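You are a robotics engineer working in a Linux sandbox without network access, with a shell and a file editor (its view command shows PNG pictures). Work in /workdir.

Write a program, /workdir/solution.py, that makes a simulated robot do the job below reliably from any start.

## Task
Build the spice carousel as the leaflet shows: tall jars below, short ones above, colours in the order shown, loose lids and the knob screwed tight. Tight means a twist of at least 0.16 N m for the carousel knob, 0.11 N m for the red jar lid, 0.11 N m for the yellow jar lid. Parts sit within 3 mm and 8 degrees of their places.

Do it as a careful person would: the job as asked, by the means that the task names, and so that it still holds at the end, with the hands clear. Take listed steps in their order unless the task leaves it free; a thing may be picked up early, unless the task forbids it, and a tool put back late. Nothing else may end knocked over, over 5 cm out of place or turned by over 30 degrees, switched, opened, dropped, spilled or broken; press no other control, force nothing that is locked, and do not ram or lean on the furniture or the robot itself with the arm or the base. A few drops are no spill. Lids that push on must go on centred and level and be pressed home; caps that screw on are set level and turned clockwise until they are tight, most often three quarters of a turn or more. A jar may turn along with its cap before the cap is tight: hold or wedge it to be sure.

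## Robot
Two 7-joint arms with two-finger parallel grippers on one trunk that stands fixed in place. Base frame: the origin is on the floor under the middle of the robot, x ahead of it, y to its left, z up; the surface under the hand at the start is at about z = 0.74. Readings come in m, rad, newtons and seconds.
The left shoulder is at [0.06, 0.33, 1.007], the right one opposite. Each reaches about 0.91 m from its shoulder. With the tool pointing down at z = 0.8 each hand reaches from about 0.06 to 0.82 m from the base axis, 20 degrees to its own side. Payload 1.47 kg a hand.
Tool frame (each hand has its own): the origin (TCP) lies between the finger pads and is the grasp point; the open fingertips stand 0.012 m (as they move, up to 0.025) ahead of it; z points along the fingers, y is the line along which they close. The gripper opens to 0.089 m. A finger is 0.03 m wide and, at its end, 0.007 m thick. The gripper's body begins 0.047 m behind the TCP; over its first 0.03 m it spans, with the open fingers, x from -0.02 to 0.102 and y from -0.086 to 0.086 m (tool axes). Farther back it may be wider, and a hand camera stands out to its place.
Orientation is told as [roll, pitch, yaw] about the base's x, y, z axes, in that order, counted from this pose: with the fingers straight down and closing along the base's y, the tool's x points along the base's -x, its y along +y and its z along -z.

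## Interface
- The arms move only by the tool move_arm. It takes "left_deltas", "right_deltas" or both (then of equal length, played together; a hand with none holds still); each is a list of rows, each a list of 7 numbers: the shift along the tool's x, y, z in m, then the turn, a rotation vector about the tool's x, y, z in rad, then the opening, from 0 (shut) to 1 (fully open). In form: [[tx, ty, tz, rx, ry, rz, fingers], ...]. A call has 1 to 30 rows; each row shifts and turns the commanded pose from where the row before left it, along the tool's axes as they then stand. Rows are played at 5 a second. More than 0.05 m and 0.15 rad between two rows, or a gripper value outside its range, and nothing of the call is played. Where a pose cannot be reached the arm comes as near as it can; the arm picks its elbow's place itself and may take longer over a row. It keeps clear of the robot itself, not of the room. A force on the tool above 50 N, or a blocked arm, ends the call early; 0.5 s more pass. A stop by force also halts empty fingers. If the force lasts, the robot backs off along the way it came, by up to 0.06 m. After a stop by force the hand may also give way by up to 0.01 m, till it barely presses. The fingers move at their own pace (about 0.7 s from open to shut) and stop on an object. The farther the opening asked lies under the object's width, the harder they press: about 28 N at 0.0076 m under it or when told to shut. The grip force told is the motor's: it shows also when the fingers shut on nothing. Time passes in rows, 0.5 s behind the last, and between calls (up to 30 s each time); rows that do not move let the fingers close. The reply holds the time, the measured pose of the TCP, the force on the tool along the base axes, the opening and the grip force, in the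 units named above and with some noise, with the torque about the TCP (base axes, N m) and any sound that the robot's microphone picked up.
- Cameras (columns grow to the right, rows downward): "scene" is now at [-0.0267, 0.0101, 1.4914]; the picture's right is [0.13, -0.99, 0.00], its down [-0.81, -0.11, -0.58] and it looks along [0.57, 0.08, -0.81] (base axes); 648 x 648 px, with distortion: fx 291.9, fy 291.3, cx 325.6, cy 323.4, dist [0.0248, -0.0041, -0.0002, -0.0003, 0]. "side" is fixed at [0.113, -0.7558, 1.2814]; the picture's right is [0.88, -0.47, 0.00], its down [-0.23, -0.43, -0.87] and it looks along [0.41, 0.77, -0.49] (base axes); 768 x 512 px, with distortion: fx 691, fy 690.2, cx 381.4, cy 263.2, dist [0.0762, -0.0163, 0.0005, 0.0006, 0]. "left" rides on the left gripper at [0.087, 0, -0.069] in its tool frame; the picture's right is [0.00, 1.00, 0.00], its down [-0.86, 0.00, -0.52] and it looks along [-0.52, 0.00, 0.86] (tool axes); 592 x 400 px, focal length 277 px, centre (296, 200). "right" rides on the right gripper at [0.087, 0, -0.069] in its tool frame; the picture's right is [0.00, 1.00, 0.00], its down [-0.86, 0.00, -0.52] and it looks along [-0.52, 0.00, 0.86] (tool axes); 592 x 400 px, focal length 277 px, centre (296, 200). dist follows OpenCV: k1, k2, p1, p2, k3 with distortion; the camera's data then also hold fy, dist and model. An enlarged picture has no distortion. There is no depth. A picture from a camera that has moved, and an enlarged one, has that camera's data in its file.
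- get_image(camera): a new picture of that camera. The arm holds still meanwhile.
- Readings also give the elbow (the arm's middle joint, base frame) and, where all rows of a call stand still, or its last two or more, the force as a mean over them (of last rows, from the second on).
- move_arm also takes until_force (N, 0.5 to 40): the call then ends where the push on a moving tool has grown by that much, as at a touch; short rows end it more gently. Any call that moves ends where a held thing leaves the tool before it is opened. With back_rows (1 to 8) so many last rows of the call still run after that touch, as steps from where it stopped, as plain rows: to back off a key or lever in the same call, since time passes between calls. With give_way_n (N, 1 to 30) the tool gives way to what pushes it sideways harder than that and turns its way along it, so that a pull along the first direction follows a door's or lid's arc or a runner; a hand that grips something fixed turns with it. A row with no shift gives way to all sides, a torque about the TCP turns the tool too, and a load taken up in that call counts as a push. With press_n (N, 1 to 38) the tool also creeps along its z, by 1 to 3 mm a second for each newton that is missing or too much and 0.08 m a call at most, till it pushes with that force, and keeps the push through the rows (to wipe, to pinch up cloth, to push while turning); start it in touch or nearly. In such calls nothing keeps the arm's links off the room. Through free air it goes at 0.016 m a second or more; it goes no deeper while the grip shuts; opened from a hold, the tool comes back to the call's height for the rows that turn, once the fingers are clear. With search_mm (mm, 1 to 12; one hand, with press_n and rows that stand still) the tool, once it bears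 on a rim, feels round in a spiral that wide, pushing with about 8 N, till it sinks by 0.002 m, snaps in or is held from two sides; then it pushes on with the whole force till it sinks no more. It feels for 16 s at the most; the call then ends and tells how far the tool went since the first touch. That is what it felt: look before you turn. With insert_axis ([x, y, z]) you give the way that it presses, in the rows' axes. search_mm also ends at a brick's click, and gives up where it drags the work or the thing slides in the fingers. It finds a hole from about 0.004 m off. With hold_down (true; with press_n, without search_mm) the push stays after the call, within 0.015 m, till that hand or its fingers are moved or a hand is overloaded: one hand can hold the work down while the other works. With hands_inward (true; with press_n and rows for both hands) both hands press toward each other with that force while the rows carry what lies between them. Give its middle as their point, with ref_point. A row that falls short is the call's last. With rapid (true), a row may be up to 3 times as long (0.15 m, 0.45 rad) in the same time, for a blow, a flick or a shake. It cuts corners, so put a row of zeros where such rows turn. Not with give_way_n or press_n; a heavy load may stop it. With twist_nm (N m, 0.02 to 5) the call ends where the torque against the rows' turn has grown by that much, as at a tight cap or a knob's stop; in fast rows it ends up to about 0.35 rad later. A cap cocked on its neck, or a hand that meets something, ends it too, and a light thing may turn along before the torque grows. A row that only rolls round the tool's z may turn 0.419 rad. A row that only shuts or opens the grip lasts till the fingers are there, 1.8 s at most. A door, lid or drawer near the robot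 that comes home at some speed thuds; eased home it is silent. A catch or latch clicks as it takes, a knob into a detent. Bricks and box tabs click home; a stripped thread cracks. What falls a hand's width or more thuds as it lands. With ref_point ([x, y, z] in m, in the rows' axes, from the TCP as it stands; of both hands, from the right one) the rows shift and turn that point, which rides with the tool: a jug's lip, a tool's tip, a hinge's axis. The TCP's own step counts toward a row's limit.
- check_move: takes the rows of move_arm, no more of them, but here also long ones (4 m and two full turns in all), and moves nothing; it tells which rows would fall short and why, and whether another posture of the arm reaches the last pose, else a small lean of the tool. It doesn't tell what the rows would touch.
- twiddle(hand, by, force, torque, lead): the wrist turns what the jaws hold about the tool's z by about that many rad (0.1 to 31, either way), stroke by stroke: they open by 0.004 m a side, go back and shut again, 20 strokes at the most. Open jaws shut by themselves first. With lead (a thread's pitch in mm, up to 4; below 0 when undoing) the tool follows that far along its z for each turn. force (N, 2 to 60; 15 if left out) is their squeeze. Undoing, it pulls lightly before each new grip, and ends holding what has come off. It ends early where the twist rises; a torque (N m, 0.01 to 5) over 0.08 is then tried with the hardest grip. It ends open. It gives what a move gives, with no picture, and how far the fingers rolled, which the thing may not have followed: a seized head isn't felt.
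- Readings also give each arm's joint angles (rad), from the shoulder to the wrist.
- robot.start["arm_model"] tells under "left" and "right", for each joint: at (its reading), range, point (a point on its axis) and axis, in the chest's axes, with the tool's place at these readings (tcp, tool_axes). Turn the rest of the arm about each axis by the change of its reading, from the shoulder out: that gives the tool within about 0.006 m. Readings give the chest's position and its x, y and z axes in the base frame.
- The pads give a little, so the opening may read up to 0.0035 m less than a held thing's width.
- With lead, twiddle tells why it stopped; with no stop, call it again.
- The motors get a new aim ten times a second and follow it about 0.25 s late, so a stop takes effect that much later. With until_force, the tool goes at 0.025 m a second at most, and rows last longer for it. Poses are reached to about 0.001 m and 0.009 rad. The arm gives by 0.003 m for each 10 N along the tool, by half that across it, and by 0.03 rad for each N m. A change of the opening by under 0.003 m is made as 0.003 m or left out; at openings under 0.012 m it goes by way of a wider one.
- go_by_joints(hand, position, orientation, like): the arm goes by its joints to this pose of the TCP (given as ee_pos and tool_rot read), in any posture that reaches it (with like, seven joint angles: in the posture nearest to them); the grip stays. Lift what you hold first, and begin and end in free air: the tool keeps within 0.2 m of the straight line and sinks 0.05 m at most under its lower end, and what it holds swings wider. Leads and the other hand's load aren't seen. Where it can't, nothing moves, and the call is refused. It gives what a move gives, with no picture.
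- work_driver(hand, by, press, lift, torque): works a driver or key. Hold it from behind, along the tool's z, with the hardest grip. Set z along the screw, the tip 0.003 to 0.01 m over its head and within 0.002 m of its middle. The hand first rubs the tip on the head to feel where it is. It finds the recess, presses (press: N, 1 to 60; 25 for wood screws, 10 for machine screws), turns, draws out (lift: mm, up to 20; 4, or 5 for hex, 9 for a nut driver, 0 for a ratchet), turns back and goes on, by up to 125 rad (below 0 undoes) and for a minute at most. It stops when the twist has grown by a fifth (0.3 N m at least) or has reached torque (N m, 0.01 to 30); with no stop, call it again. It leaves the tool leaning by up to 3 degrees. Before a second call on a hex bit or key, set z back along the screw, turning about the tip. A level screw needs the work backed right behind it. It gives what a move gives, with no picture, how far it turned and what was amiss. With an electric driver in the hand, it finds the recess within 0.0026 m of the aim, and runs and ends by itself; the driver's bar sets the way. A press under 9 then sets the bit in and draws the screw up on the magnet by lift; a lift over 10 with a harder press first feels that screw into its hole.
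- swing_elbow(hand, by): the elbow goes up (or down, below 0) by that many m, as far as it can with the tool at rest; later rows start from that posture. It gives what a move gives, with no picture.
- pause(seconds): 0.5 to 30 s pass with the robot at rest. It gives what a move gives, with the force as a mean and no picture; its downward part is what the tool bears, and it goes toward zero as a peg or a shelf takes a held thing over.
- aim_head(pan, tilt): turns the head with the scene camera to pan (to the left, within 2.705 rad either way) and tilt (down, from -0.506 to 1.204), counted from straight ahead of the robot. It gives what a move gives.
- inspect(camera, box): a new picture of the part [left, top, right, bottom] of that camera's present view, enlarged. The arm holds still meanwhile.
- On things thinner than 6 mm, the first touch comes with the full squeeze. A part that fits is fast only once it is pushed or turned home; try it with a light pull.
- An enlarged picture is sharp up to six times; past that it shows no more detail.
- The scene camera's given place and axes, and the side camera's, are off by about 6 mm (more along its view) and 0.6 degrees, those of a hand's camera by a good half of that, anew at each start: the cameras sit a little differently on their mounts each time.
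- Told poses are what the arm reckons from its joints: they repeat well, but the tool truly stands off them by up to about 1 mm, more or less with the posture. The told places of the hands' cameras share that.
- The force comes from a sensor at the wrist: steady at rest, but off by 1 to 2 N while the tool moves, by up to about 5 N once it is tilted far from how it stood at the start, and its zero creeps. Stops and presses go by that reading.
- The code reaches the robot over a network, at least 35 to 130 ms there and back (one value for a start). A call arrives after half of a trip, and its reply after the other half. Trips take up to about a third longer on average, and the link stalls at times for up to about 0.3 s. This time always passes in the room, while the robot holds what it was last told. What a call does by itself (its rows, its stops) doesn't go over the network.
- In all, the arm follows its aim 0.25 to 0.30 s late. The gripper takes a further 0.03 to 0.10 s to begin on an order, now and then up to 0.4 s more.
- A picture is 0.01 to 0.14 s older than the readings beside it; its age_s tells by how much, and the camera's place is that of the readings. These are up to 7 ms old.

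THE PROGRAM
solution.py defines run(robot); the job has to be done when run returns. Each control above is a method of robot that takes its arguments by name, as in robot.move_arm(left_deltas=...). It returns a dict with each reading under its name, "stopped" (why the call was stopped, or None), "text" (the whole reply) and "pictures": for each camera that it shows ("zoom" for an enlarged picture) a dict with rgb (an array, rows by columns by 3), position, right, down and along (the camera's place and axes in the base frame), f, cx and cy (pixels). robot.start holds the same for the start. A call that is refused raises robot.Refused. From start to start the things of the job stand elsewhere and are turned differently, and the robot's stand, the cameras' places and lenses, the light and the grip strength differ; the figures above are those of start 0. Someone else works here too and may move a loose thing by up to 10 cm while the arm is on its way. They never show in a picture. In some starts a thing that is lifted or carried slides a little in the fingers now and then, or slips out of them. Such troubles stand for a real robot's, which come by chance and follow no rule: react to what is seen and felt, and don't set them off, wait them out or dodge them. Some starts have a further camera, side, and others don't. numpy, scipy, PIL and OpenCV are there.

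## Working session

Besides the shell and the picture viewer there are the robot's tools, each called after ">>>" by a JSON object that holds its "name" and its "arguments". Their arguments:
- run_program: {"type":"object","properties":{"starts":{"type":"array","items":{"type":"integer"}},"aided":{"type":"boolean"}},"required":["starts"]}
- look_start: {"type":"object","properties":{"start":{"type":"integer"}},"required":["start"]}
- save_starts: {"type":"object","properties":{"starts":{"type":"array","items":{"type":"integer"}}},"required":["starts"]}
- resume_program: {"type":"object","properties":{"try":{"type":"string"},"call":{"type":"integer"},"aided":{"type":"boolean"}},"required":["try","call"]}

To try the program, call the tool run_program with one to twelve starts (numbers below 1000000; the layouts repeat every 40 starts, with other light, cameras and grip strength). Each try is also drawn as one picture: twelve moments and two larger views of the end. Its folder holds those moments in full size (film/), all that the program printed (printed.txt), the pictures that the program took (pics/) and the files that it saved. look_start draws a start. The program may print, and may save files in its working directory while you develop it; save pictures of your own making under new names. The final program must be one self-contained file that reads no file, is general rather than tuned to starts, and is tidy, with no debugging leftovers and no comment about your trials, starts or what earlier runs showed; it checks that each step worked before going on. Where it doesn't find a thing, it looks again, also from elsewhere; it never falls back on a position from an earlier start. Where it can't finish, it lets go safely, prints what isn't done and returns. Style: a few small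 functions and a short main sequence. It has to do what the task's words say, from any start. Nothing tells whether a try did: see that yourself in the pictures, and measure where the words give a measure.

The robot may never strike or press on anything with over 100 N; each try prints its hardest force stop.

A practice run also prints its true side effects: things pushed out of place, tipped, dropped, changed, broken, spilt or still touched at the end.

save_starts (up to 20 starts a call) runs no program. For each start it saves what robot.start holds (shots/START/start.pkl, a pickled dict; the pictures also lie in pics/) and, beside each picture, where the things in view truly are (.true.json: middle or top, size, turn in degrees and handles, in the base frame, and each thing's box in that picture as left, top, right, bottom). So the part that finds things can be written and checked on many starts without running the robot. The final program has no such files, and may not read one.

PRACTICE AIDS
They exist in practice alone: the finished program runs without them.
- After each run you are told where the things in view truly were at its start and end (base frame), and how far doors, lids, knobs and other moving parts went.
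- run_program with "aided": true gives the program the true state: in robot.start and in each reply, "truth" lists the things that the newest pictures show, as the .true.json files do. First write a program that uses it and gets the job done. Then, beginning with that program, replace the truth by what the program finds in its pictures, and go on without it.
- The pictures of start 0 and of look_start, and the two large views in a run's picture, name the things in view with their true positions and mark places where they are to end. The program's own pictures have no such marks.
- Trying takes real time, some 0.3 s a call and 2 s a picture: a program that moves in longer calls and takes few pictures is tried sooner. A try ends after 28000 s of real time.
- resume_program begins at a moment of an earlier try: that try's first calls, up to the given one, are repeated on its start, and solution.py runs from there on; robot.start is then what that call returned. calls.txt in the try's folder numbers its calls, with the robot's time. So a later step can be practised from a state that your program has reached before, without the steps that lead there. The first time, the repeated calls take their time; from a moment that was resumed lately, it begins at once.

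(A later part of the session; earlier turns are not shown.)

```bash
cd /workdir; cat dev/p3.py
```

```text
# ---------------------------------------------------------------- the bench

SURVEY = ((0.50, 0.30, -2.2, 0.2), (0.56, 0.36, -1.3, 0.55), (0.60, 0.17, -0.2, 0.55),
          (0.44, 0.17, 0.0, 0.55), (0.45, 0.42, 0.1, 0.55), (0.60, 0.38, 1.0, 0.55))   # x, y, heading, tilt
BUILT_IN = np.array([0.004, 0.004, 0.001, 0.02, 0.02, 1e-5])
IN_HAND = np.array([0.004, 0.004, 0.004, 1e-5, 1e-5, 1e-5])


def insist(possible):
    """Gives up a plan that the arm can't follow."""
    if not possible:
        raise Replan


class Bench:
    """What stands where on the table, and the two arms that work there."""

    def __init__(self, robot, foot, parts):
        readings = dict(robot.start)
        self.arms = [Arm(robot, readings, name) for name in ("left", "right")]
        self.foot, self.loose, self.built = foot, list(parts), [foot]
        self.typical = self.leaflet = self.clutter = self.area = None
        self.plan, self.tried = None, Counter()

    @property
    def things(self):
        return self.built + self.loose

    @property
    def top(self):
        """The highest tray on the rod, or the foot before there is one."""
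        return [t for t in self.built if t.kind in ("foot", "tray")][-1]

    def obstacles(self, fixed=(), without=(), points=()):
        fixed = [t for t in (*self.built, *fixed) if t not in without]
        return Obstacles(np.vstack([self.leaflet, self.clutter, *points] + [t.skin for t in fixed]),
                         [t for t in self.loose if t not in (*fixed, *without)])

    def partner(self, arm):
        return self.arms[arm.side > 0]

    def route(self, arm, start, end):
        """Poses from over start to over end that pass above everything. A load rises no sooner than it must."""
        obstacles = self.obstacles(without=[arm.load], points=[self.partner(arm).skin])
        poses, floor = [start, *arm.flight(start, end)], min(start[0][2], end[0][2])
        if arm.load:
            poses = [raised(pose, floor - pose[0][2]) for pose in poses]
        legs = [[a, *line(a, b, split=3)] for a, b in zip(poses, poses[1:])]

        def climb(legs, top=floor):
            for leg in legs:
                while not obstacles.passable([at_least(pose, top) for pose in leg], max(arm.opening, arm.gap), arm):
                    insist((top := top + 0.012) < 1.16)
                yield top

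        tops = np.minimum([*climb(legs)], [*climb(legs[::-1])][::-1])
        return [at_least(pose, tops[max(k - 2, 0):k + 2].max()) for k, pose in enumerate(poses)]

    def travel(self, arm, end, within=0.002):
        """Goes to a pose by rows."""
        stops = self.route(arm, arm.pose, end)
        arm.play(through([arm.pose, stops[0], *stops]))
        if stops[-1][0][2] > end[0][2]:
            arm.settle_at(stops[-1], 0.005)
        arm.settle_at(end, within)

    def gate(self, arm, pose):
        """A pose like this one that can be swung to or from: high, well within reach and clear of the other arm."""
        if not self.partner(arm).is_parked:
            pose = shifted(pose, np.array([0, arm.side * max(0.25 - arm.side * pose[0][1], 0), 0]))
        out = (pose[0] - arm.shoulder) * [1, 1, 0]
        pose = shifted(pose, unit(out) * min(0.55 - np.linalg.norm(out), 0))
        lowest = min(hand_skin(pose, OPEN)[:, 2].min(), arm.wrist(pose)[2] - 0.05)
        return raised(pose, max(max(t.at(t.shape.height)[2] for t in self.built) + 0.065 - lowest, 0))

    def approach(self, arm, end, within=0.002):
        """Brings the empty hand to a pose, with the arm in its plain posture."""
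        if np.linalg.norm((gate := self.gate(arm, arm.pose))[0] - arm.pose[0]) > 0.005:
            self.travel(arm, gate, 0.02)
        if not arm.swing_to(gate := self.gate(arm, end)) and arm.swing_to(arm.rest):
            arm.swing_to(gate)
        if not np.allclose(arm.pose[0], end[0], atol=within) or arm.gap < arm.opening - 0.003:
            insist(end is arm.rest or arm.reaches([*self.route(arm, arm.pose, end), end]))
            self.travel(arm, end, within)

    def clear_above(self, arm, pose):
        """The lowest pose over this one at which the hand is clear of everything."""
        obstacles = self.obstacles(without=[arm.load], points=[self.partner(arm).skin])
        while not obstacles.passable([pose], arm.gap if arm.load else OPEN, arm) and pose[0][2] < 1.1:
            pose = raised(pose, 0.01)
        return pose

    def park(self, arm):
        if not arm.is_parked:
            self.approach(arm, arm.rest, 0.01)


# ---------------------------------------------------------------- looking

def sweep(bench, shift):
    """Takes pictures of the whole table with both hands."""
    views = []
    for (x, y, heading, tilt), arm in product(SURVEY, bench.arms):
        arm.opening = OPEN
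        pose = np.array([x + shift, 0.04 + y * arm.side + shift, 1.05]), attitude(heading * arm.side, tilt)
        arm.play(arm.flight(arm.pose, pose))
        views.append(arm.look())
    return views


def survey(bench):
    """Calibrates the hand cameras and finds all parts."""
    views, cameras = [arm.look() for arm in bench.arms], [arm.camera for arm in bench.arms]
    large = [t for t in bench.things if t.kind in ("foot", "tray")]
    for shift in (0.0, 0.04, -0.04):
        views += sweep(bench, shift)
        bench.typical = calibrate(views, cameras)
        if not (missing := search(large, views, [], bench.typical)):
            bench.leaflet = leaflet_points(views, bench.foot)
            if not (missing := search([t for t in bench.loose if t not in large], views, large, bench.typical, bench.leaflet)):
                break
    else:
        raise Trouble("can't find the " + ", the ".join(map(str, missing)))
    standing = [t for t in bench.things if t.tilt < 0.01]
    fit(standing, views, STANDING, bench.things, (0.002, 0.001), cameras)
    bench.area = cv2.convexHull(np.float32([t.p[:2] for t in standing]))
    edge = max(bench.foot.p[1] + 0.49, *(t.skin[:, 1].max() + 0.004 for t in bench.loose))
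    bench.clutter = np.mgrid[0.3:0.9:0.012, 0:0.25:0.012, 0:1].reshape(3, -1).T + [0, edge, MAT + 0.04]


def resurvey(bench):
    """Looks for all loose things afresh."""
    views, missing = [], None
    log("resurvey")  #D
    for shift in (0.0, 0.04, -0.04):
        for arm in bench.arms:
            bench.park(arm)
        views += sweep(bench, shift)
        if missing is None:
            find_carousel(bench, views)
            views += count_jars(bench)
            missing = bench.loose
        missing = [t for t in missing if not confirm(bench, t, views)]
        if missing:
            missing = search(missing, views, [t for t in bench.things if t not in missing], bench.typical, bench.leaflet)
        if not missing:
            return
    raise Trouble("can't find the " + ", the ".join(map(str, missing)))


def find_carousel(bench, views):
    """Measures the carousel, and searches round its place if it isn't there."""
    try:
        check_carousel(bench, views)
    except Trouble:
        shifts = ((guess.p - bench.top.p) * [1, 1, 0] for guess in EdgeStack(views).guesses([bench.top], 20))
        shift = next((s for s in shifts if np.linalg.norm(s) < 0.12), 0)
        log("   carousel moved", shift)  #D
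        for part in bench.built:
            if not part.is_jar:
                part.place(part.p + shift, part.R)
        check_carousel(bench, views)


def face_carousel(bench, arm, tilt, back, height):
    """A picture of the carousel, taken with the hand so far before it and so high over the mat."""
    heading = bearing(bench.foot.p - arm.shoulder)
    return hover(bench, arm, (bench.foot.p - back * level(heading), attitude(heading, tilt)), height)


def shows_jar(bench, jar, views, least):
    """Whether the pictures show this jar where it should be. An empty pocket has much the same outline."""
    others = [t for t in bench.things if t is not jar]
    share = fit([seen := jar.moved(jar.p, jar.R)], views, BUILT_IN, others)[0]
    if share < 0.8 * bench.typical or colour_of(seen, views, others) not in (jar.colour, None): log("   shows?", jar, round(share / bench.typical, 2), colour_of(seen, views, others))  #D
    return share > least * bench.typical and colour_of(seen, views, others) in (jar.colour, None)


def count_jars(bench):
    """Looks at the top tray from two sides, and returns the pictures. Jars that have left it count as loose again."""
    if not (jars := bench.top.riders):
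        return []
    views = [face_carousel(bench, arm, 0.9, 0.095, jars[0].at(jars[0].shape.height)[2] - MAT + 0.09) for arm in bench.arms]
    check_carousel(bench, views)
    for jar in [jar for jar in jars if not shows_jar(bench, jar, views, 0.6)]:
        jars.remove(jar)
        bench.built.remove(jar)
        bench.loose.append(jar)
    return views


def confirm(bench, thing, views):
    """Refits a loose thing where it is thought to be. Tells whether it is there."""
    others = [t for t in bench.things if t is not thing]
    found = thing.moved(np.r_[thing.p[:2], MAT], rot(bearing(thing.R[:, 0]) * UP))
    share = fit([found], views, STANDING, others)[0] if thing.tilt < 0.03 and thing.p[2] < MAT + 0.004 else 0
    if share < 0.75 * bench.typical:
        share, found = locate(thing, views, others, 0.8 * bench.typical)
    if share < 0.7 * bench.typical or np.linalg.norm(found.middle - thing.middle) > 0.002: log("   confirm", thing, round(share / bench.typical, 2), (found.middle - thing.middle) * 1000, round(found.tilt, 3), colour_of(found, views, others))  #D
    look_alikes = thing.is_jar or thing.kind == "lid"
    if share < 0.6 * bench.typical or look_alikes and colour_of(found, views, others) not in (thing.colour, None):
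        return False
    thing.place(found.p, found.R)
    return True


def strayed(bench, view):
    """Whether a standing thing that should be in plain view is gone from its place."""
    for thing in (t for t in bench.loose if t.tilt < 0.01):
        others = [t for t in bench.things if t is not thing]
        if view.shows(thing.skin).all() and len(thing.outline(view.p, others)[0]) > 0.8 * len(thing.outline(view.p)[0]):
            share = fit([thing.moved(thing.p, thing.R)], [view], STANDING, others, (0.004, 0.0015))[0] / bench.typical
            if share < 0.55: log("   strayed?", thing, round(share, 2), round(np.linalg.norm(thing.p - view.p), 2))  #D
            if share < 0.3:
                return True
    return False


def refit(bench, part, views, held=None):
    """Measures where a part of the carousel is, and returns how much higher it seems than it should be."""
    before, R, fits = part.p, part.R, []
    others = [t for t in (*bench.things, held) if t and t not in [arm.load for arm in bench.arms]]
    for turn in (0, -0.17, 0.17, -0.35, 0.35, 0.52)[:6 if part.kind == "tray" else 1]:
        part.place(before, R @ rot(turn * UP))
        share = fit([part], views, STANDING if part is bench.foot else BUILT_IN, others)[0]
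        fits.append((share - 0.05 * bool(turn), part.p, part.R))
        if share > 0.8 * bench.typical:
            break
    share, *pose = max(fits, key=lambda f: f[0])
    part.place(*pose)
    higher, ray = part.p[2] - before[2], np.mean([unit(part.at(0.04) - view.p) for view in views], 0)
    shift = -higher * ray * 6 * ray[2] / (6 * ray[2] ** 2 + 1)       # a picture tells least along its line of sight
    part.place(np.r_[(part.p + shift)[:2], before[2]], part.R)
    log("   refit", part, round(share / bench.typical, 2), ((part.p - before)[:2] * 1000).round(1), round(higher * 1000, 1), part.p, part.R[:2, 2].round(3), round(bearing(part.R[:, 0]), 3))  #D
    if share < 0.45 * bench.typical:
        raise Trouble(f"the {part} isn't where it should be")
    return higher


def check_carousel(bench, views, jar=None, held=None):
    """Measures the top tray with its jars, or the foot before there is one, and then the one jar."""
    refit(bench, bench.top, views, held)
    for part in bench.built:
        if not part.is_jar:
            part.place(part.p + (bench.top.at(0.02) - part.at(0.02)) * [1, 1, 0], part.R)
    if jar and jar.is_jar:
        refit(bench, jar, views, held)


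def slide_in_hand(bench, arm, view):
    """Measures how far the held thing lies from where it was gripped."""
    if arm.gap < arm.hold.width - 0.005:
        raise Trouble(f"the {arm.load} has slipped out of the hand")
    expected, was_down = arm.hold.carried(arm.load, arm.pose), arm.pose[1] @ -arm.origin[1][2]
    starts = [(0, -UP)] + [(sag, down) for sag in (0.005, 0.01, 0.015) for down in (-UP, was_down)]
    fits = [(fit([held := expected.moved(expected.p + sag * down, expected.R)], [view], IN_HAND)[0] - 6 * sag, held.p)
            for sag, down in starts]
    share, place = max(fits, key=lambda f: f[0])
    log("   in hand", round(share / bench.typical, 2), ((place - expected.p) * 1000).round(1), arm.gap)  #D
    return (place - expected.p) * (share > 0.4 * bench.typical)


# ---------------------------------------------------------------- choosing how

def ways(bench, thing, seat):
    """Ways to take a thing and set it on a seat, best first. Those that were tried in vain count as worse."""
    ghost, found = seat.ghost(thing), []
    rise = seat.entry + (0.07 if thing.is_jar else 0.01)
    here, there = bench.obstacles(fixed=[thing]), bench.obstacles(without=[thing])
    for (rank, hold), arm in product(enumerate(HOLDS[thing.kind][:seat.holds]), bench.arms):
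        key = arm, hold, *np.rint(np.r_[thing.p, ghost.p] / 0.03)
        if bench.tried[key] < 1 and (takes := stances(arm, hold, thing, hold.width + 0.013, here)):
            extra = 0.04 * rank + 0.3 * np.linalg.norm(thing.p - arm.shoulder) + 0.05 * arm.is_parked + bench.tried[key]
            for take, put in product(takes, stances(arm, hold, ghost, hold.width + 0.006, there, rise=rise)):
                twist = 0.05 * abs(arm.roll(take.pose) - arm.roll(put.pose))
                found.append(Way(take.cost + put.cost + extra + twist, key, arm, hold, take, put))
    return sorted(found, key=lambda way: way.cost)


def free_spots(bench, thing, keep_clear):
    """Places on the mat for a thing to wait, the roomiest and handiest first."""
    others = np.vstack([t.skin[::3] for t in bench.things if t is not thing] + [bench.leaflet[::19], *keep_clear])
    others, radius, scored, spots = others[others[:, 2] < MAT + 0.1, :2], thing.shape.r.max(), [], []
    for spot in np.mgrid[0.36:0.86:0.02, -0.4:0.5:0.02].reshape(2, -1).T:
        free = np.linalg.norm(others - spot, axis=1).min() - radius
        on_mat = cv2.pointPolygonTest(bench.area, tuple(spot), True) > radius - 0.01
        if free > 0.015 and on_mat and np.linalg.norm(spot - bench.foot.p[:2]) > 0.125 + radius:
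            scored.append((min(free, 0.05) - 0.08 * np.linalg.norm(spot - [0.5, 0.3 * thing.p[1]]), spot))
    for _, spot in sorted(scored, key=lambda s: -s[0]):
        if all(np.linalg.norm(spot - s) > 0.05 for s in spots) and np.linalg.norm(spot - thing.p[:2]) > 0.03:
            spots.append(spot)
    return spots[:12]


def leads_on(bench, thing, ghost, seat):
    """Whether a thing that waited as ghost could go on from there to its seat, or at least be stood up."""
    bench.loose[bench.loose.index(thing)] = ghost
    upright = Seat(ghost.moved(np.r_[ghost.middle[:2], MAT]))
    options = ways(bench, ghost, seat) or ghost.tilt > 0.5 and ways(bench, ghost, upright)
    bench.loose[bench.loose.index(ghost)] = thing
    return bool(options)


def set_aside(bench, thing, seat=None, keep_clear=(), depth=0):
    """Moves a thing, or what hems it in, to a free spot, from which it can go on to seat if that is given."""
    poses = [resting(thing, 0, 0)]
    if thing.tilt > 0.5:
        poses += [resting(thing, 1.47 if thing.kind == "knob" else 1.57, yaw) for yaw in (np.pi, 2.4, -2.4)]
    for crowded, pose, spot in product((False, True), poses, free_spots(bench, thing, keep_clear)):
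        stop = Seat(pose.moved(pose.p + np.r_[spot - pose.middle[:2], 0], pose.R))
        if any(stop.base.holds(t.skin, 0.01).any() for t in bench.things if t is not thing):
            continue
        options = [w for w in ways(bench, thing, stop) if not w.put.blockers and (crowded and depth < 2 or not w.take.blockers)]
        if options and (seat is None or leads_on(bench, thing, stop.base, seat)):
            way = options[0]
            log("set aside", thing, thing.middle, "->", stop.base.middle, round(stop.base.tilt, 1), *way.take.blockers)  #D
            if way.take.blockers:
                return set_aside(bench, way.take.blockers[0], None, [hand_skin(way.take.pose, OPEN), *keep_clear], depth + 1)
            return carry(bench, thing, stop, way)
    raise Trouble(f"no way to move the {thing}")


def prepare(bench, thing, seat):
    """Makes a way from the thing to its seat, setting it or other things aside where need be."""
    for _ in range(8):
        if thing.is_jar and thing.tilt > 0.01 or not (options := ways(bench, thing, seat)):
            set_aside(bench, thing, seat)
        elif blockers := options[0].take.blockers + options[0].put.blockers:
            set_aside(bench, blockers[0], None, [hand_skin(s.pose, OPEN) for s in (options[0].take, options[0].put)])
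        else:
            return options[0]
    raise Trouble(f"no way to bring the {thing}")


# ---------------------------------------------------------------- handling

def hover(bench, arm, pose, height=0.05):
    """Brings the open hand over a pose, with the other one out of the way, and takes a picture."""
    bench.park(bench.partner(arm))
    arm.opening = OPEN
    bench.approach(arm, bench.clear_above(arm, raised(pose, height)))
    return arm.look()


def straddle(arm, thing, pose, opening):
    """Comes straight down round a thing."""
    arm.opening = opening
    arm.settle_at((np.r_[pose[0][:2], arm.pose[0][2]], pose[1]), 0.001)
    if arm.touch(pose) and arm.pose[0][2] > pose[0][2] + 0.003:
        raise Trouble(f"the hand met something on its way down to the {thing}")
    arm.settle_at(pose)


def lookout(bench, arm, seat, pose):
    """The pose over a seat from which the hand sees it past what it holds."""
    aside = 0.045 * level(bearing(pose[0] - arm.shoulder) + arm.side * 2.0)
    return bench.clear_above(arm, shifted(raised(pose, seat.entry), aside * (seat.base in bench.built)))


def can_carry(bench, thing, seat, way, stops=()):
    """Whether the arm, as it stands over the thing, can take it by these stops all the way to its seat."""
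    arm, stops = copy(way.arm), [way.arm.pose, *stops]
    arm.load, arm.hold, arm.opening = thing, way.hold, way.hold.width
    for end in (lookout(bench, arm, seat, way.put.pose), raised(way.put.pose, seat.entry)):
        stops += [*bench.route(arm, stops[-1], end), end]
    return arm.reaches(stops[1:] + [way.put.pose])


def take(bench, thing, seat, way):
    """Takes the thing up after a close look, from three sides if it doesn't stand upright."""
    arm, hold, bench.plan = way.arm, way.hold, way.key
    log("take", thing, thing.middle, arm.name, "hold", HOLDS[thing.kind].index(hold), "head", round(heading_of(way.take.pose[1]), 2), round(heading_of(way.put.pose[1]), 2), "cost", round(way.take.cost, 2), round(way.put.cost, 2))  #D
    heading, upright = bearing(thing.p - arm.shoulder), thing.tilt < 0.01
    views = [hover(bench, arm, (thing.middle + 0.1 * level(heading + side), attitude(heading, 0.55)), 0.1)
             for side in (() if upright else (-2.2, 2.2))]
    views.append(hover(bench, arm, way.take.pose))
    if not confirm(bench, thing, views) or upright and thing.tilt > 0.01 or strayed(bench, views[-1]):
        resurvey(bench)
        bench.plan = None
        raise Replan
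    spins = hold.spin(thing, way.take.pose) + np.array([0, -0.13, 0.13])
    found = [s for s in stances(arm, hold, thing, hold.width + 0.011, bench.obstacles(fixed=[thing]), spins) if not s.blockers]
    insist(found and can_carry(bench, thing, seat, way, [found[0].pose]))
    straddle(arm, thing, found[0].pose, hold.width + 0.012)
    arm.grip(hold.width)
    p, R = arm.origin = arm.pose
    arm.load, arm.hold = thing, Hold((thing.p - p) @ R * [1, 0, 1] + hold.p * [0, 1, 0], R.T @ thing.R, hold.width)
    arm.go(bench.clear_above(arm, raised(arm.pose, 0.03)))
    insist(can_carry(bench, thing, seat, way))


def lower(bench, arm, seat, planned):
    """Leads the held thing down on to its seat after a close look, and leaves the fingers shut."""
    thing, gripped = arm.load, arm.hold
    for missed in range(4):
        bench.travel(arm, lookout(bench, arm, seat, arm.hold.like(seat.ghost(thing), planned)))
        view, arm.hold = arm.look(), gripped
        slide = slide_in_hand(bench, arm, view)
        sideways = (missed % 2 or thing.tilt > 0.5) and np.linalg.norm(slide[:2]) > 0.0015
        sag = max(-slide[2], 0) * (missed % 2 or slide[2] < -0.003)
        arm.hold = Hold(gripped.p + np.r_[slide[:2] * sideways, -sag] @ arm.pose[1], gripped.R, gripped.width)
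        if seat.base in bench.built and seat.base is not bench.foot:
            check_carousel(bench, [view], seat.base, arm.hold.carried(thing, arm.pose))
        pose = arm.hold.like(seat.ghost(thing), planned)
        bench.travel(arm, raised(pose, seat.entry), 0.0004)
        for force in (7, 12, 12):
            arm.touch(raised(pose, -0.0015 - sag), force)
            log("   lowered", bool(arm.readings["stopped"]), (arm.pose[0] - pose[0]) * 1000, arm["ft_force"])  #D
            short = arm.pose[0][2] - pose[0][2]
            if short > seat.depth - 0.003 and seat.base is bench.foot and arm.feel_for_hole():
                pose = np.r_[arm.pose[0][:2], pose[0][2]], pose[1]
            elif thing.is_jar or not 0.003 < short < seat.depth - 0.003:
                break
        lowest = arm.pose
        if short < seat.slack:
            return
        if arm.touch(raised(pose, seat.entry + 0.01), 10):        # it has caught already
            return arm.go(lowest)
    raise Trouble(f"the {thing} doesn't go on to its seat")


def release(bench, arm):
    """Opens the fingers a little and lifts the hand clear."""
    if arm.load:
        left = arm.hold.carried(arm.load, arm.pose)
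        arm.load.place(left.p, left.R)
    arm.load = None
    arm.fingers(arm.opening or arm.gap + 0.007)
    arm.go(bench.clear_above(arm, raised(arm.pose, 0.05)))
    arm.fingers(OPEN)


def carry(bench, thing, seat, way):
    """Takes the thing to a free spot."""
    take(bench, thing, seat, way)
    lower(bench, way.arm, seat, way.put.pose)
    release(bench, way.arm)
    if not confirm(bench, thing, [way.arm.look()]):
        raise Trouble(f"the {thing} didn't stay where it was put")


def bring(bench, thing, seat):
    """Takes the thing and sets it on its seat. Returns the arm, which still holds it."""
    bench.plan = (way := prepare(bench, thing, seat)).key
    if seat.base is bench.foot:                               # what the hand will hold hides the rod
        check_carousel(bench, [hover(bench, way.arm, way.put.pose, seat.entry + 0.02)])
    take(bench, thing, seat, way)
    lower(bench, way.arm, seat, way.put.pose)
    return way.arm
```

```bash
cd /workdir; cat dev/p4.py; cat dev/tail.py; cat dev/lg.sh dev/res.sh dev/mk.sh
```

```text
# ---------------------------------------------------------------- the job

ROD_TOP = 0.171
HEIGHTS = {"ring": 0.018, "lower tray": 0.026, "sleeve": 0.056, "upper tray": 0.126, "knob": 0.156}   # over the foot's underside
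THREADS = {"lid": (0.003, 0.003), "knob": (0.00125, 0.0075)}       # pitch, and depth from set on to seated
TIGHT = 0.26
TRIES = 4


def sits_at(thing, place):
    return np.linalg.norm(thing.p - place) < 0.005 and thing.tilt < 0.15


def install(bench, thing, seat, fall=0.0):
    """Brings a part to its seat in the carousel, lets go, and checks that it sits there."""
    def place():
        return seat.ghost(thing).p - fall * UP, seat.base.R if thing.is_jar else thing.R

    if not sits_at(thing, place()[0]):
        release(bench, arm := bring(bench, thing, seat))
        views = [arm.look()]
        if thing.is_jar:
            check_carousel(bench, views)
        thing.place(*place())
        if thing.is_jar and not shows_jar(bench, thing, views, 0.72):
            raise Trouble(f"the {thing} isn't in its pocket")
        if abs(refit(bench, thing, views)) > 0.005 or not sits_at(thing, place()[0]):
            raise Trouble(f"the {thing} doesn't sit in its place")
    thing.place(*place())
    bench.loose.remove(thing)
    bench.built.append(thing)


def thread_on(bench, part, height):
    """Puts a part on the rod. The ring slides down the last bit, since the rod leaves the hand no room there."""
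    fall = 0.019 * (part.kind == "ring")
    seat = Seat(bench.foot, (height + fall) * UP, ROD_TOP - height - fall, holds=1 if part.kind == "ring" else 2)
    install(bench, part, seat, fall)


def pocket(tray, jar):
    return Seat(tray, POCKET_CIRCLE * level(COLOURS.index(jar.colour) * np.pi / 3) + 0.005 * UP, slack=0.0025)


def ways_round(bench, tray, angle):
    """Ways to swing a jar, and with it the tray, by this angle."""
    near, around, found = bench.obstacles(), bench.obstacles(without=[tray, *tray.riders]), []
    for jar, arm in product(tray.riders, bench.arms):
        for hold in HOLDS[jar.kind][:4]:
            key = arm, hold, jar, round(3 * bearing(jar.p - tray.p))
            for start in stances(arm, hold, jar, hold.width + 0.009, near):
                poses = [swung(start.pose, tray.p, angle * t) for t in (1, 0.5)]
                cost, blockers = around.judge(arm, poses, hold.width)
                cost += start.cost + arm.strain(raised(poses[0], 0.05)) + 0.2 * arm.is_parked + 2 * bench.tried[key]
                found += [(cost, key, start.pose)] * int(cost < np.inf and not blockers + start.blockers)
    return sorted(found, key=lambda way: way[0])


def turn_tray(bench, tray, angle, within):
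    """Turns a tray on the rod by swinging one of its jars round."""
    goal = bearing(tray.R[:, 0]) + angle
    for _ in range(9):
        rest = wrap(goal - bearing(tray.R[:, 0]))
        if abs(rest) < within:
            return
        steps = [rest / np.ceil(abs(rest) / most) for most in (1.35, 0.6)]
        step, options = next(((s, options) for s in steps if (options := ways_round(bench, tray, s))), (0, []))
        if not options:
            break
        _, bench.plan, pose = options[0]
        arm, hold, jar, _ = bench.plan
        log("turn", round(step, 3), "by", jar, arm.name, HOLDS[jar.kind].index(hold))  #D
        check_carousel(bench, [hover(bench, arm, pose)], jar)
        path = [swung(pose, tray.p, step * t) for t in (0, 0.5, 1)]
        insist(arm.reaches([*path, raised(path[2], 0.05)]))
        straddle(arm, jar, hold.like(jar, pose), hold.width + 0.008)
        arm.grip(hold.width)
        arm.play(arc(arm.pose, tray.p, step + 0.015 * np.sign(step)))
        tray.place(tray.p, rot(step * UP) @ tray.R)
        release(bench, arm)
        check_carousel(bench, [arm.look()])
    raise Trouble("the tray doesn't turn as it should")


def turn_to_front(tray, point, side):
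    """The turn that brings a point of the tray to face the shoulder on this side."""
    return wrap(bearing([0.06, 0.2 * np.sign(side), 0] - tray.p) - bearing(point - tray.p))


def cost_to_bring(bench, thing, seat):
    return min([way.cost for way in ways(bench, thing, seat)], default=np.inf)


def add_jar(bench, tray, jars):
    """Stands the handiest of the jars in its pocket, and turns the tray first if no pocket is in easy reach."""
    def seated(jar):
        return sits_at(jar, pocket(tray, jar).ghost(jar).p)

    def turn(jar):
        return turn_to_front(tray, pocket(tray, jar).ghost(jar).p, jar.p[1])

    waiting = [jar for jar in jars if jar in bench.loose]
    if not tray.riders and not any(map(seated, waiting)):     # any pocket will do for the first
        sixths = round(turn(min(waiting, key=lambda jar: jar.tilt)) / (np.pi / 3))
        tray.place(tray.p, tray.R @ rot(sixths * np.pi / 3 * UP))
    costs = {jar: -1 if seated(jar) else cost_to_bring(bench, jar, pocket(tray, jar)) for jar in waiting}
    jar = min(waiting, key=costs.get)
    log("costs", *(f"{j.colour} {c:.2f}" for j, c in costs.items()))  #D
    if costs[jar] > 1.5 and tray.riders:
        jar = min(waiting, key=lambda jar: abs(turn(jar)))
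        turn_tray(bench, tray, turn(jar), 0.4)
    install(bench, jar, pocket(tray, jar))
    tray.riders.append(jar)


def check_jars(bench, tray, jars):
    """Looks whether all jars still stand in the tray, and puts back those that don't."""
    if len(tray.riders) == len(jars):
        count_jars(bench)
        if len(tray.riders) < len(jars):
            raise Trouble("a jar has left its pocket")
    while len(tray.riders) < len(jars):
        add_jar(bench, tray, jars)


def set_lid(bench, tray, jar, lid):
    """Sets a lid level on its jar."""
    seat = Seat(jar, (jar.shape.height - 0.009) * UP)
    if cost_to_bring(bench, lid, seat) > 1.0:
        turn_tray(bench, tray, turn_to_front(tray, jar.p, lid.p[1]), 0.4)
    release(bench, arm := bring(bench, lid, seat))
    lid.place(seat.ghost(lid).p, jar.R)
    view, others = arm.look(), [t for t in bench.built if t is not jar]
    shares = [fit([t.moved(t.p, t.R)], [view], BUILT_IN, others)[0] for t in (lid, jar)]
    log("   lid on?", np.round(np.array(shares) / bench.typical, 2))  #D
    if shares[0] < max(0.45 * bench.typical, shares[1]):
        raise Trouble(f"the lid doesn't sit on the {jar}")
    jar.kind = jar.kind.split()[-1]
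    bench.loose.remove(lid)


def stroke_start(arm, thing, start, width):
    """Takes the open fingers round a lid or knob to where a stroke starts, as deep as it has gone by now."""
    pitch, depth = THREADS[thing.kind]
    arm.opening, pose = width + 0.005, raised(start, -np.clip(thing.turned / (2 * np.pi) * pitch, 0, depth))
    arm.play([arm.pose] + arc(arm.pose, thing.p, wrap(heading_of(pose[1]) - heading_of(arm.pose[1])), step=0.14))
    arm.settle_at(pose, 0.0007)
    arm.opening = 0.0


def screw(arm, thing, start, sweep, width):
    """Turns a lid or knob clockwise till it is tight: in whole strokes while it runs freely, then bit by bit."""
    pitch, depth = THREADS[thing.kind]
    lead, twist, snug = pitch / (2 * np.pi), 0.0, False
    while twist < TIGHT:
        if thing.turned * lead > depth + 0.004:
            thing.turned = 0.0
            raise Trouble(f"the {thing} doesn't come tight")
        stroke_start(arm, thing, start, width)
        if snug:
            idle = arm.twist(thing.p)
            for k in range(int(sweep / 0.03)):
                arm.play([arm.pose, swung(arm.pose, thing.p, -0.03)])
                twist = arm.twist(thing.p) - idle
                log("     step", round(twist, 3), arm["ft_force"]) if thing.kind == "knob" and twist > 0.1 else 0  #D
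                if twist >= TIGHT or twist < 0.05 and k >= 2:
                    break
            snug = twist > 0.05
        else:
            snug = arm.play([arm.pose] + arc(arm.pose, thing.p, -sweep, -sweep * lead, 0.11), expect_stop=True, twist_nm=0.12)
        arm.check_grip(width)
        thing.turned += wrap(heading_of(start[1]) - heading_of(arm.pose[1]))
        if snug or abs(arm["ft_force"]).max() > 5: log("   stroke", round(thing.turned, 2), snug, round(twist, 3), arm["ft_force"], arm.gap, round(arm.pose[0][2], 4))  #D
    log("tight after", round(thing.turned, 2))  #D
    if thing.turned * lead < depth - 0.0013:
        while thing.turned > -1:
            stroke_start(arm, thing, swung(start, thing.p, -sweep), width)
            arm.play([arm.pose] + arc(arm.pose, thing.p, sweep, sweep * lead))
            thing.turned -= sweep
        thing.turned = 0.0
        raise Trouble(f"the {thing} was cocked on its thread")
    arm.fingers(width + 0.005)


def gather_crew(bench, tray, jar, lid):
    """Chooses how the two hands will work on a jar's lid, clears their room and turns the jar to them."""
    for _ in range(5):
        obstacles = bench.obstacles(without=[tray, *tray.riders])
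        if not (options := crews(bench.arms, tray, jar, lid_on(jar, lid), obstacles, bench.tried)):
            break
        crew = options[0]
        log("crew", round(crew.cost, 2), crew.turner.name, "turn", round(crew.turn, 2), "hold", HOLDS["lid"].index(crew.hold), "sweep", round(crew.sweep, 2), *crew.blockers)  #D
        if not crew.blockers:
            turn_tray(bench, tray, crew.turn, 0.06)
            return crew
        set_aside(bench, crew.blockers[0], None, [hand_skin(backed_off(crew.steady, d), OPEN) for d in (0, 0.05, 0.1)])
    raise Trouble(f"no way for two hands to work on the {jar}")


def lid_on(jar, lid):
    """The lid, placed as it is set on the jar."""
    lid.place(jar.at(jar.shape.height - 0.0095), jar.R)
    return lid


def steady(bench, crew, jar):
    """Takes hold of a jar from the side, as it stands in its pocket."""
    arm, planned = crew.holder, crew.steady
    grip = min(STEADYING[jar.kind], key=lambda g: np.linalg.norm(g.R[:, 2] - planned[1][2]))
    arm.opening = 0.06
    bench.approach(arm, backed_off(grip.like(jar, planned), 0.11))
    insist(arm.reaches([grip.like(jar, planned)]))
    arm.settle_at(backed_off(grip.like(jar, planned), 0.05), 0.001)
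    seen, across = jar.moved(jar.p, jar.R), arm.pose[1][:, 1]
    share = fit([seen], [arm.look()], BUILT_IN, [t for t in bench.things if t is not jar])[0]
    log("   steady sees", round(share / bench.typical, 2), (seen.p - jar.p) * 1000, seen.R[:2, 2])  #D
    if share < 0.45 * bench.typical:
        raise Trouble(f"the {jar} isn't where it should be")
    pose = shifted(grip.like(jar, planned), (seen.middle - jar.middle) @ across * across)
    arm.opening = 0.053
    arm.settle_at(backed_off(pose, 0.03), 0.0007)
    if arm.touch(pose):
        raise Trouble(f"the hand met something on its way to the {jar}")
    arm.settle_at(pose)
    arm.fingers(0.0)
    for _ in range(4):
        if arm.gap > 0.045:                                   # it has closed on the pocket's rim
            arm.fingers(0.054)
            arm.settle_at(pose := raised(pose, 0.001))
            arm.fingers(0.0)
    log("   steadied", arm.gap, arm["ft_force"], arm.pose[0])  #D
    arm.check_grip(0.042)


def screw_lid(bench, tray, jar, lid):
    """Screws a jar's lid tight, while the other hand holds the jar."""
    crew = gather_crew(bench, tray, jar, lid)
    turner, holder, bench.plan = crew.turner, crew.holder, crew.key
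    bench.park(turner)
    try:
        steady(bench, crew, jar)
        turner.opening = OPEN
        bench.approach(turner, bench.clear_above(turner, raised(crew.start, 0.04)))
        check_carousel(bench, [turner.look()], jar)
        start = crew.hold.like(lid_on(jar, lid), crew.start)
        insist(turner.reaches([start, swung(start, lid.p, -crew.sweep)]))
        straddle(turner, lid, start, 0.048)
        screw(turner, lid, start, crew.sweep, 0.043)
    finally:
        if not turner.is_parked:
            release(bench, turner)
            bench.park(turner)
        if np.linalg.norm(holder.pose[0] - jar.middle) < 0.08:
            holder.fingers(0.05)
            holder.go(backed_off(holder.pose, 0.11))
    check_carousel(bench, [holder.look()], jar)
    bench.park(holder)


def align(bench, lower, upper):
    """Turns the upper tray till each colour stands over its own."""
    for _ in range(5):
        bench.plan = arm = min(bench.arms, key=lambda arm: arm.is_parked + 2 * bench.tried[arm])
        view = face_carousel(bench, arm, 1.3, 0.16, 0.2)
        for tray in (lower, upper):
            refit(bench, tray, [view])
        offset = wrap(bearing(lower.R[:, 0]) - bearing(upper.R[:, 0]))
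        log("offset", round(offset, 3))  #D
        if abs(offset) < 0.025:
            return
        turn_tray(bench, upper, offset, 0.02)
    raise Trouble("the trays don't stay in line")


def set_knob(bench, knob):
    """Sets the knob on the rod and starts its thread."""
    arm = bring(bench, knob, Seat(bench.foot, (HEIGHTS["knob"] + 0.0075) * UP, 0.0075, holds=3))
    arm.play(arc(arm.pose, bench.foot.p, -0.3))
    release(bench, arm)
    bench.loose.remove(knob)
    bench.built.append(knob)


def screw_knob(bench, knob):
    """Screws the knob tight, in strokes as long as the arm allows."""
    obstacles, options = bench.obstacles(without=[knob]), []
    for key in product(bench.arms, HOLDS["knob"][:3]):
        arm, hold = key
        poses = [hold.tool(knob, spin) for spin in SPINS]
        costs = [obstacles.judge(arm, [raised(pose, h) for h in (0, -0.008)], 0.04)[0] + arm.strain(raised(pose, 0.04)) for pose in poses]
        cost, k, sweep = best_stroke(np.array(costs) / 8, (3, 6, 9, 11)[:max(4 - int(bench.tried[key]), 1)])
        options.append((cost + 0.02 * (arm.is_parked + bench.tried[key]), key, poses[k], sweep))
    cost, bench.plan, start, sweep = min(options, key=lambda option: option[0])
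    if cost == np.inf:
        raise Trouble("no way to turn the knob")
    arm, hold = bench.plan
    log("knob", arm.name, HOLDS["knob"].index(hold), sweep)  #D
    check_carousel(bench, [hover(bench, arm, start, 0.04)])
    knob.place(knob.p, np.eye(3))
    start = hold.like(knob, start)
    insist(arm.reaches([swung(start, knob.p, -sweep * t) for t in (0, 0.3, 0.6, 1, 0.6, 0.3, 0)]))
    straddle(arm, knob, start, hold.width + 0.01)
    screw(arm, knob, start, sweep, hold.width)
    release(bench, arm)


def let_go(bench):
    """Puts back what a hand still holds, and takes both hands out of the way."""
    for arm in sorted(bench.arms, key=lambda arm: arm.load is not None):
        if arm.load and arm.gap > arm.hold.width - 0.005:
            arm.go(bench.clear_above(arm, arm.pose))
            bench.travel(arm, raised(arm.origin, 0.03))
            arm.touch(arm.origin)
        if arm.load or not arm.is_parked:
            release(bench, arm)
        bench.park(arm)


def attempt(bench, step, *parts):
    """Does a step. If something goes wrong, it clears the hands, looks over the table and starts afresh."""
    troubles, upset = 0, False
    for _ in range(6 * TRIES):
        try:
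            if upset or any(arm.load for arm in bench.arms):
                let_go(bench)
            if upset:
                resurvey(bench)
            upset, bench.plan = False, None
            step(bench, *parts)
            return True
        except Replan:
            log("Replan")  #D
            bench.tried[bench.plan] += 1
        except Trouble as trouble:
            print(f"Trouble: {trouble}")
            bench.tried[bench.plan] += 0.4
            troubles, upset, bench.plan = troubles + 1, True, None
            if troubles == TRIES:
                break
    return False


def kit():
    """The loose parts that the leaflet lists."""
    return ([Thing(kind, "wood") for kind in ("knob", "tray", "tray")] + [Thing("ring", "white"), Thing("sleeve", "white")]
            + [Thing("lid", colour) for colour in ("yellow", "red", "red")]
            + [Thing("open tall" if colour in ("red", "yellow") else "tall", colour) for colour in COLOURS]
            + [Thing("open short" if colour == "red" else "short", colour) for colour in COLOURS])


def leaflet_steps(bench):
    """The steps in the leaflet's order: each a name, a function and its parts."""
    def parts(name):
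        return sorted((t for t in bench.loose if name in str(t)), key=lambda t: -t.p[1])

    def lid_steps(name, tray, lid):
        jar, = parts(name)
        return [(f"{jar.colour} lid of the {name.split()[-1]} jar", step, tray, jar, lid) for step in (set_lid, screw_lid)]

    lower_tray, upper_tray = parts("tray")
    return [("glide ring", thread_on, *parts("ring"), HEIGHTS["ring"]),
            ("lower tray", thread_on, lower_tray, HEIGHTS["lower tray"]),
            *[("tall jars", add_jar, lower_tray, parts("tall"))] * 6,
            *lid_steps("yellow open tall", lower_tray, *parts("yellow lid")),
            *lid_steps("red open tall", lower_tray, parts("red lid")[0]),
            ("tall jars", check_jars, lower_tray, parts("tall")),
            ("sleeve", thread_on, *parts("sleeve"), HEIGHTS["sleeve"]),
            ("upper tray", thread_on, upper_tray, HEIGHTS["upper tray"]),
            *[("short jars", add_jar, upper_tray, parts("short"))] * 6,
            *lid_steps("red open short", upper_tray, parts("red lid")[1]),
            ("short jars", check_jars, upper_tray, parts("short")),
            ("colours over each other", align, lower_tray, upper_tray),
            ("knob", set_knob, *parts("knob")),
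            ("knob", screw_knob, *parts("knob")),
            ("last check of the colours", align, lower_tray, upper_tray)]


def run(robot):
    bench = Bench(robot, Thing("foot", "wood"), kit())
    try:
        survey(bench)
    except Trouble as trouble:
        return print(f"Not done: nothing is built, since {trouble}")
    steps = leaflet_steps(bench)
    while steps and attempt(bench, *steps[0][1:]):
        steps.pop(0)
    attempt(bench, let_go)
    if steps:
        print("Not done:", ", ".join(dict.fromkeys(name for name, *_ in steps)))
import pickle, time, base64, zlib
np.set_printoptions(suppress=True, linewidth=200, precision=4)
RESUME = None
STOP_AT = 99
DEV = dict(calls=0, pics=[], t0=time.time(), all=None)
def log(*a):
    print(f"[{DEV['calls']}/{len(DEV['pics']) - 1}]", *[np.round(x, 1) if isinstance(x, np.ndarray) and x.size == 3 and abs(x).max() > 1.6 else x for x in a], flush=True)
def note(arm, reply, swing=None):
    if swing is not None and (abs(arm['joint angles'] - arm.posture(swing)).max() > 0.9 or np.linalg.norm(arm.pose[0] - swing[0]) > 0.004): log('   swung', arm.name, arm['joint angles'].round(1), np.round(arm.posture(swing), 1), ((arm.pose[0] - swing[0]) * 1000).round())
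    extra = [l[:200] for l in reply['text'].split('\n') if not l.startswith(('clock', 'left_', 'right_', 'chest', 'head pan', 'left joints', 'right joints', 'stopped'))]
    extra = [l for l in extra if l.strip() and 'until_force' not in l and 'twist' not in l and 'stops so far' not in l]
    open('joints.txt', 'a').write(f"{DEV['calls']} " + ' '.join(f'{x:.3f}' for n in ('left', 'right') for k in ('joint angles', 'ee_pos', 'tool_rot', 'elbow') for x in reply[f'{n}_{k}']) + f" {arm.name == 'right':d} {int(any('other arm' in l for l in extra))}\n")
    extra = [l[l.find('(row'):] if 'out of reach' in l else l for l in extra]
    if extra: print('   !', DEV['calls'], arm.name, extra)
def keep(arm, view, picture):
    DEV['pics'].append((DEV['calls'], arm.name, view.tool_p, view.tool_R, view.gap, {k: picture[k] for k in ('f', 'cx', 'cy')}, arm.camera.mount.copy(), arm.camera.mat.copy()))
    pickle.dump(DEV['pics'], open('pics.pkl', 'wb'))
class Counted:
    def __init__(self, robot): self.r = robot; self.start = robot.start; self.Refused = robot.Refused
    def __getattr__(self, name):
        def call(**kw):
            DEV['calls'] += 1
            return getattr(self.r, name)(**kw)
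        return call
def dump(bench):
    A = DEV['all']
    return dict(calls=DEV['calls'], things=[(t.kind, t.colour, t.p.tolist(), t.R.tolist(), [A.index(r) for r in t.riders]) for t in A],
                loose=[A.index(t) for t in bench.loose], built=[A.index(t) for t in bench.built], typical=float(bench.typical),
                leaflet=bench.leaflet.tolist(), edge=float(bench.clutter[0, 1]), area=bench.area.tolist(), readings={k: v for k, v in bench.arms[0].readings.items() if k.startswith(('left_', 'right_'))},
                arms=[(a.camera.mount.tolist(), a.camera.mat.tolist(), a.opening) for a in bench.arms])
def restore(bench, S):
    A = DEV['all']
    for t, (kind, colour, p, R, riders) in zip(A, S['things']):
        t.kind, t.p, t.R, t.riders = kind, np.array(p), np.array(R), [A[i] for i in riders]
    bench.loose, bench.built, bench.typical = [A[i] for i in S['loose']], [A[i] for i in S['built']], S['typical']
    bench.leaflet, bench.area = np.array(S['leaflet']), np.float32(S['area'])
    bench.clutter = np.mgrid[0.3:0.9:0.012, 0:0.25:0.012, 0:1].reshape(3, -1).T + [0, S['edge'], MAT + 0.04]
    bench.arms[0].readings.update(S['readings']); DEV['calls'] = S['calls']
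    for a, (m, c, o) in zip(bench.arms, S['arms']): a.camera.mount, a.camera.mat, a.opening = np.array(m), np.array(c), o
def begin(robot, S):
    bench = Bench(Counted(robot), Thing("foot", "wood"), kit()); DEV['all'] = bench.things
    if S: restore(bench, S['first'])
    else: survey(bench)
    first, steps = dump(bench), leaflet_steps(bench)
    if S: restore(bench, S)
    return bench, first, steps
def run(robot):
    import io, contextlib, traceback, sys
    class Tee:
        def __init__(s, o): s.o, s.t = o, []
        def write(s, x): s.t.append(x); open('log.txt', 'a').write(x)
        def flush(s): pass
    sys.stdout = tee = Tee(sys.stdout)
    i, end = -1, 'DONE'
    try:
        bench, first, steps = begin(robot, RESUME)
        for i, (name, *step) in enumerate(steps):
            if RESUME and i < RESUME['step'] or i >= STOP_AT: continue
            print(f"== {i} {name} call {DEV['calls']} clock {bench.arms[0].readings.get('clock')} real {time.time() - DEV['t0']:.0f}")
            pickle.dump(dict(dump(bench), step=i, first=first), open(f'state{i}.pkl', 'wb'))
            if not attempt(bench, *step):
                end = f'FAILED {i} {name}'; break
        attempt(bench, let_go)
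        pickle.dump(dict(dump(bench), step=99, first=first), open('state99.pkl', 'wb'))
    except Exception:
        traceback.print_exc(file=sys.stdout); end = f'CRASH {i}'
    text = ''.join(tee.t); sys.stdout = tee.o
    end += f" troubles {text.count('Trouble:')} resurveys {text.count('resurvey')}"; print(end); open('log.txt', 'a').write(end + '\n')
#!/bin/bash
# lg.sh RUN : troubles of all tries of a run, with context
for d in /workdir/runs/$1_*; do echo "#### $(basename $d) $(tail -1 $d/log.txt)"; grep -B${2:-2} -E "^Trouble|Traceback|Error|resurvey$" $d/log.txt | grep -v '^--' | cut -c1-${3:-170} | uniq | head -${4:-24}; done
#!/bin/bash
# res.sh RUNFOLDER STEP [STOP] : build a solution that resumes at this step
cd /workdir/dev
python3 - $1 $2 ${3:-99} <<'P' > resume_tail.py
import sys,pickle,base64,zlib,glob
f=glob.glob(f'/workdir/runs/{sys.argv[1]}/state{sys.argv[2]}.pkl')[0]; S=pickle.load(open(f,'rb'))
print(f"RESUME = pickle.loads(zlib.decompress(base64.b64decode({base64.b64encode(zlib.compress(pickle.dumps(S)))!r})))\nSTOP_AT = {sys.argv[3]}")
print(f, 'call',S['calls'],file=sys.stderr)
P
./mk.sh dev resume_tail.py
#!/bin/bash
# mk.sh dev [tail] | final
cd /workdir/dev
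if [ "$1" = final ]; then
  for f in p1.py p2.py p3.py p4.py; do grep -v '#D$' $f; [ $f != p4.py ] && printf '\n\n'; done > ../solution.py
else
  for f in p1.py p2.py p3.py p4.py tail.py $2; do cat $f; printf '\n\n'; done > ../solution.py
fi
python3 -m py_compile ../solution.py && wc -l ../solution.py; rm -rf ../__pycache__
```

```bash
cd /workdir; for r in runs/039_*; do echo "== $r"; grep -h "tight after" $r/log.txt | tr '\n' ';'; echo; grep -h -i "trouble" $r/log.txt | head -8; done
```

```text
== runs/039_start1
[408/53] tight after 6.33;[524/61] tight after 6.39;[897/101] tight after 6.4;[1155/123] tight after 37.63;
DONE troubles 0 resurveys 0
== runs/039_start13
[481/72] tight after 6.38;[609/80] tight after 6.48;[1011/124] tight after 6.41;[1242/137] tight after 37.62;
Trouble: the left hand closed to 0.0000 m, not on something 0.0420 m wide
DONE troubles 1 resurveys 1
== runs/039_start14
[445/68] tight after 6.3;[574/76] tight after 6.41;[1013/125] tight after 6.35;[1217/138] tight after 37.37;
Trouble: the hand met something on its way down to the black tall jar
DONE troubles 1 resurveys 1
== runs/039_start16

Trouble: the left arm was stopped: stopped in row 2 (left hand): the held thing left the tool; the commanded pose is now the measured one
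FAILED 7 tall jars troubles 1 resurveys 25
== runs/039_start2
[399/52] tight after 6.36;[512/60] tight after 6.33;[923/113] tight after 6.35;[1110/129] tight after 37.45;
Trouble: the right arm was stopped: stopped in row 4 (right hand): the held thing left the tool; the commanded pose is now the measured one
DONE troubles 1 resurveys 1
== runs/039_start27
[395/50] tight after 6.36;[515/58] tight after 6.32;[968/106] tight after 7.95;[1205/119] tight after 37.22;
DONE troubles 0 resurveys 0
== runs/039_start29
[1253/343] tight after 6.71;[1372/351] tight after 6.33;[1898/412] tight after 6.12;[2182/425] tight after 37.52;
Trouble: the right arm was stopped: stopped in row 2 (right hand): the held thing left the tool; the commanded pose is now the measured one
DONE troubles 1 resurveys 20
== runs/039_start31
[494/75] tight after 6.33;[612/83] tight after 6.28;[956/119] tight after 6.32;[1157/132] tight after 37.34;
DONE troubles 0 resurveys 1
== runs/039_start33
[486/64] tight after 6.36;[604/72] tight after 6.29;[1020/125] tight after 6.35;[1219/141] tight after 37.54;
Trouble: the left arm was stopped: stopped in row 5 (left hand): the held thing left the tool; the commanded pose is now the measured one
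DONE troubles 1 resurveys 1
== runs/039_start34
[436/60] tight after 6.32;[558/68] tight after 6.33;[959/121] tight after 6.3;[1606/139] tight after 37.11;
Trouble: the left arm was stopped: stopped in row 7 (left hand): the held thing left the tool; the commanded pose is now the measured one
DONE troubles 1 resurveys 1
== runs/039_start4
[451/68] tight after 6.32;[569/76] tight after 6.3;[1031/134] tight after 5.62;[1271/149] tight after 37.13;
Trouble: the black tall jar doesn't sit in its place
Trouble: the right hand closed to 0.0000 m, not on something 0.0420 m wide
DONE troubles 2 resurveys 2
== runs/039_start9
[404/52] tight after 6.31;[529/60] tight after 6.32;[1028/111] tight after 5.98;[1657/124] tight after 37.34;
DONE troubles 0 resurveys 0
```

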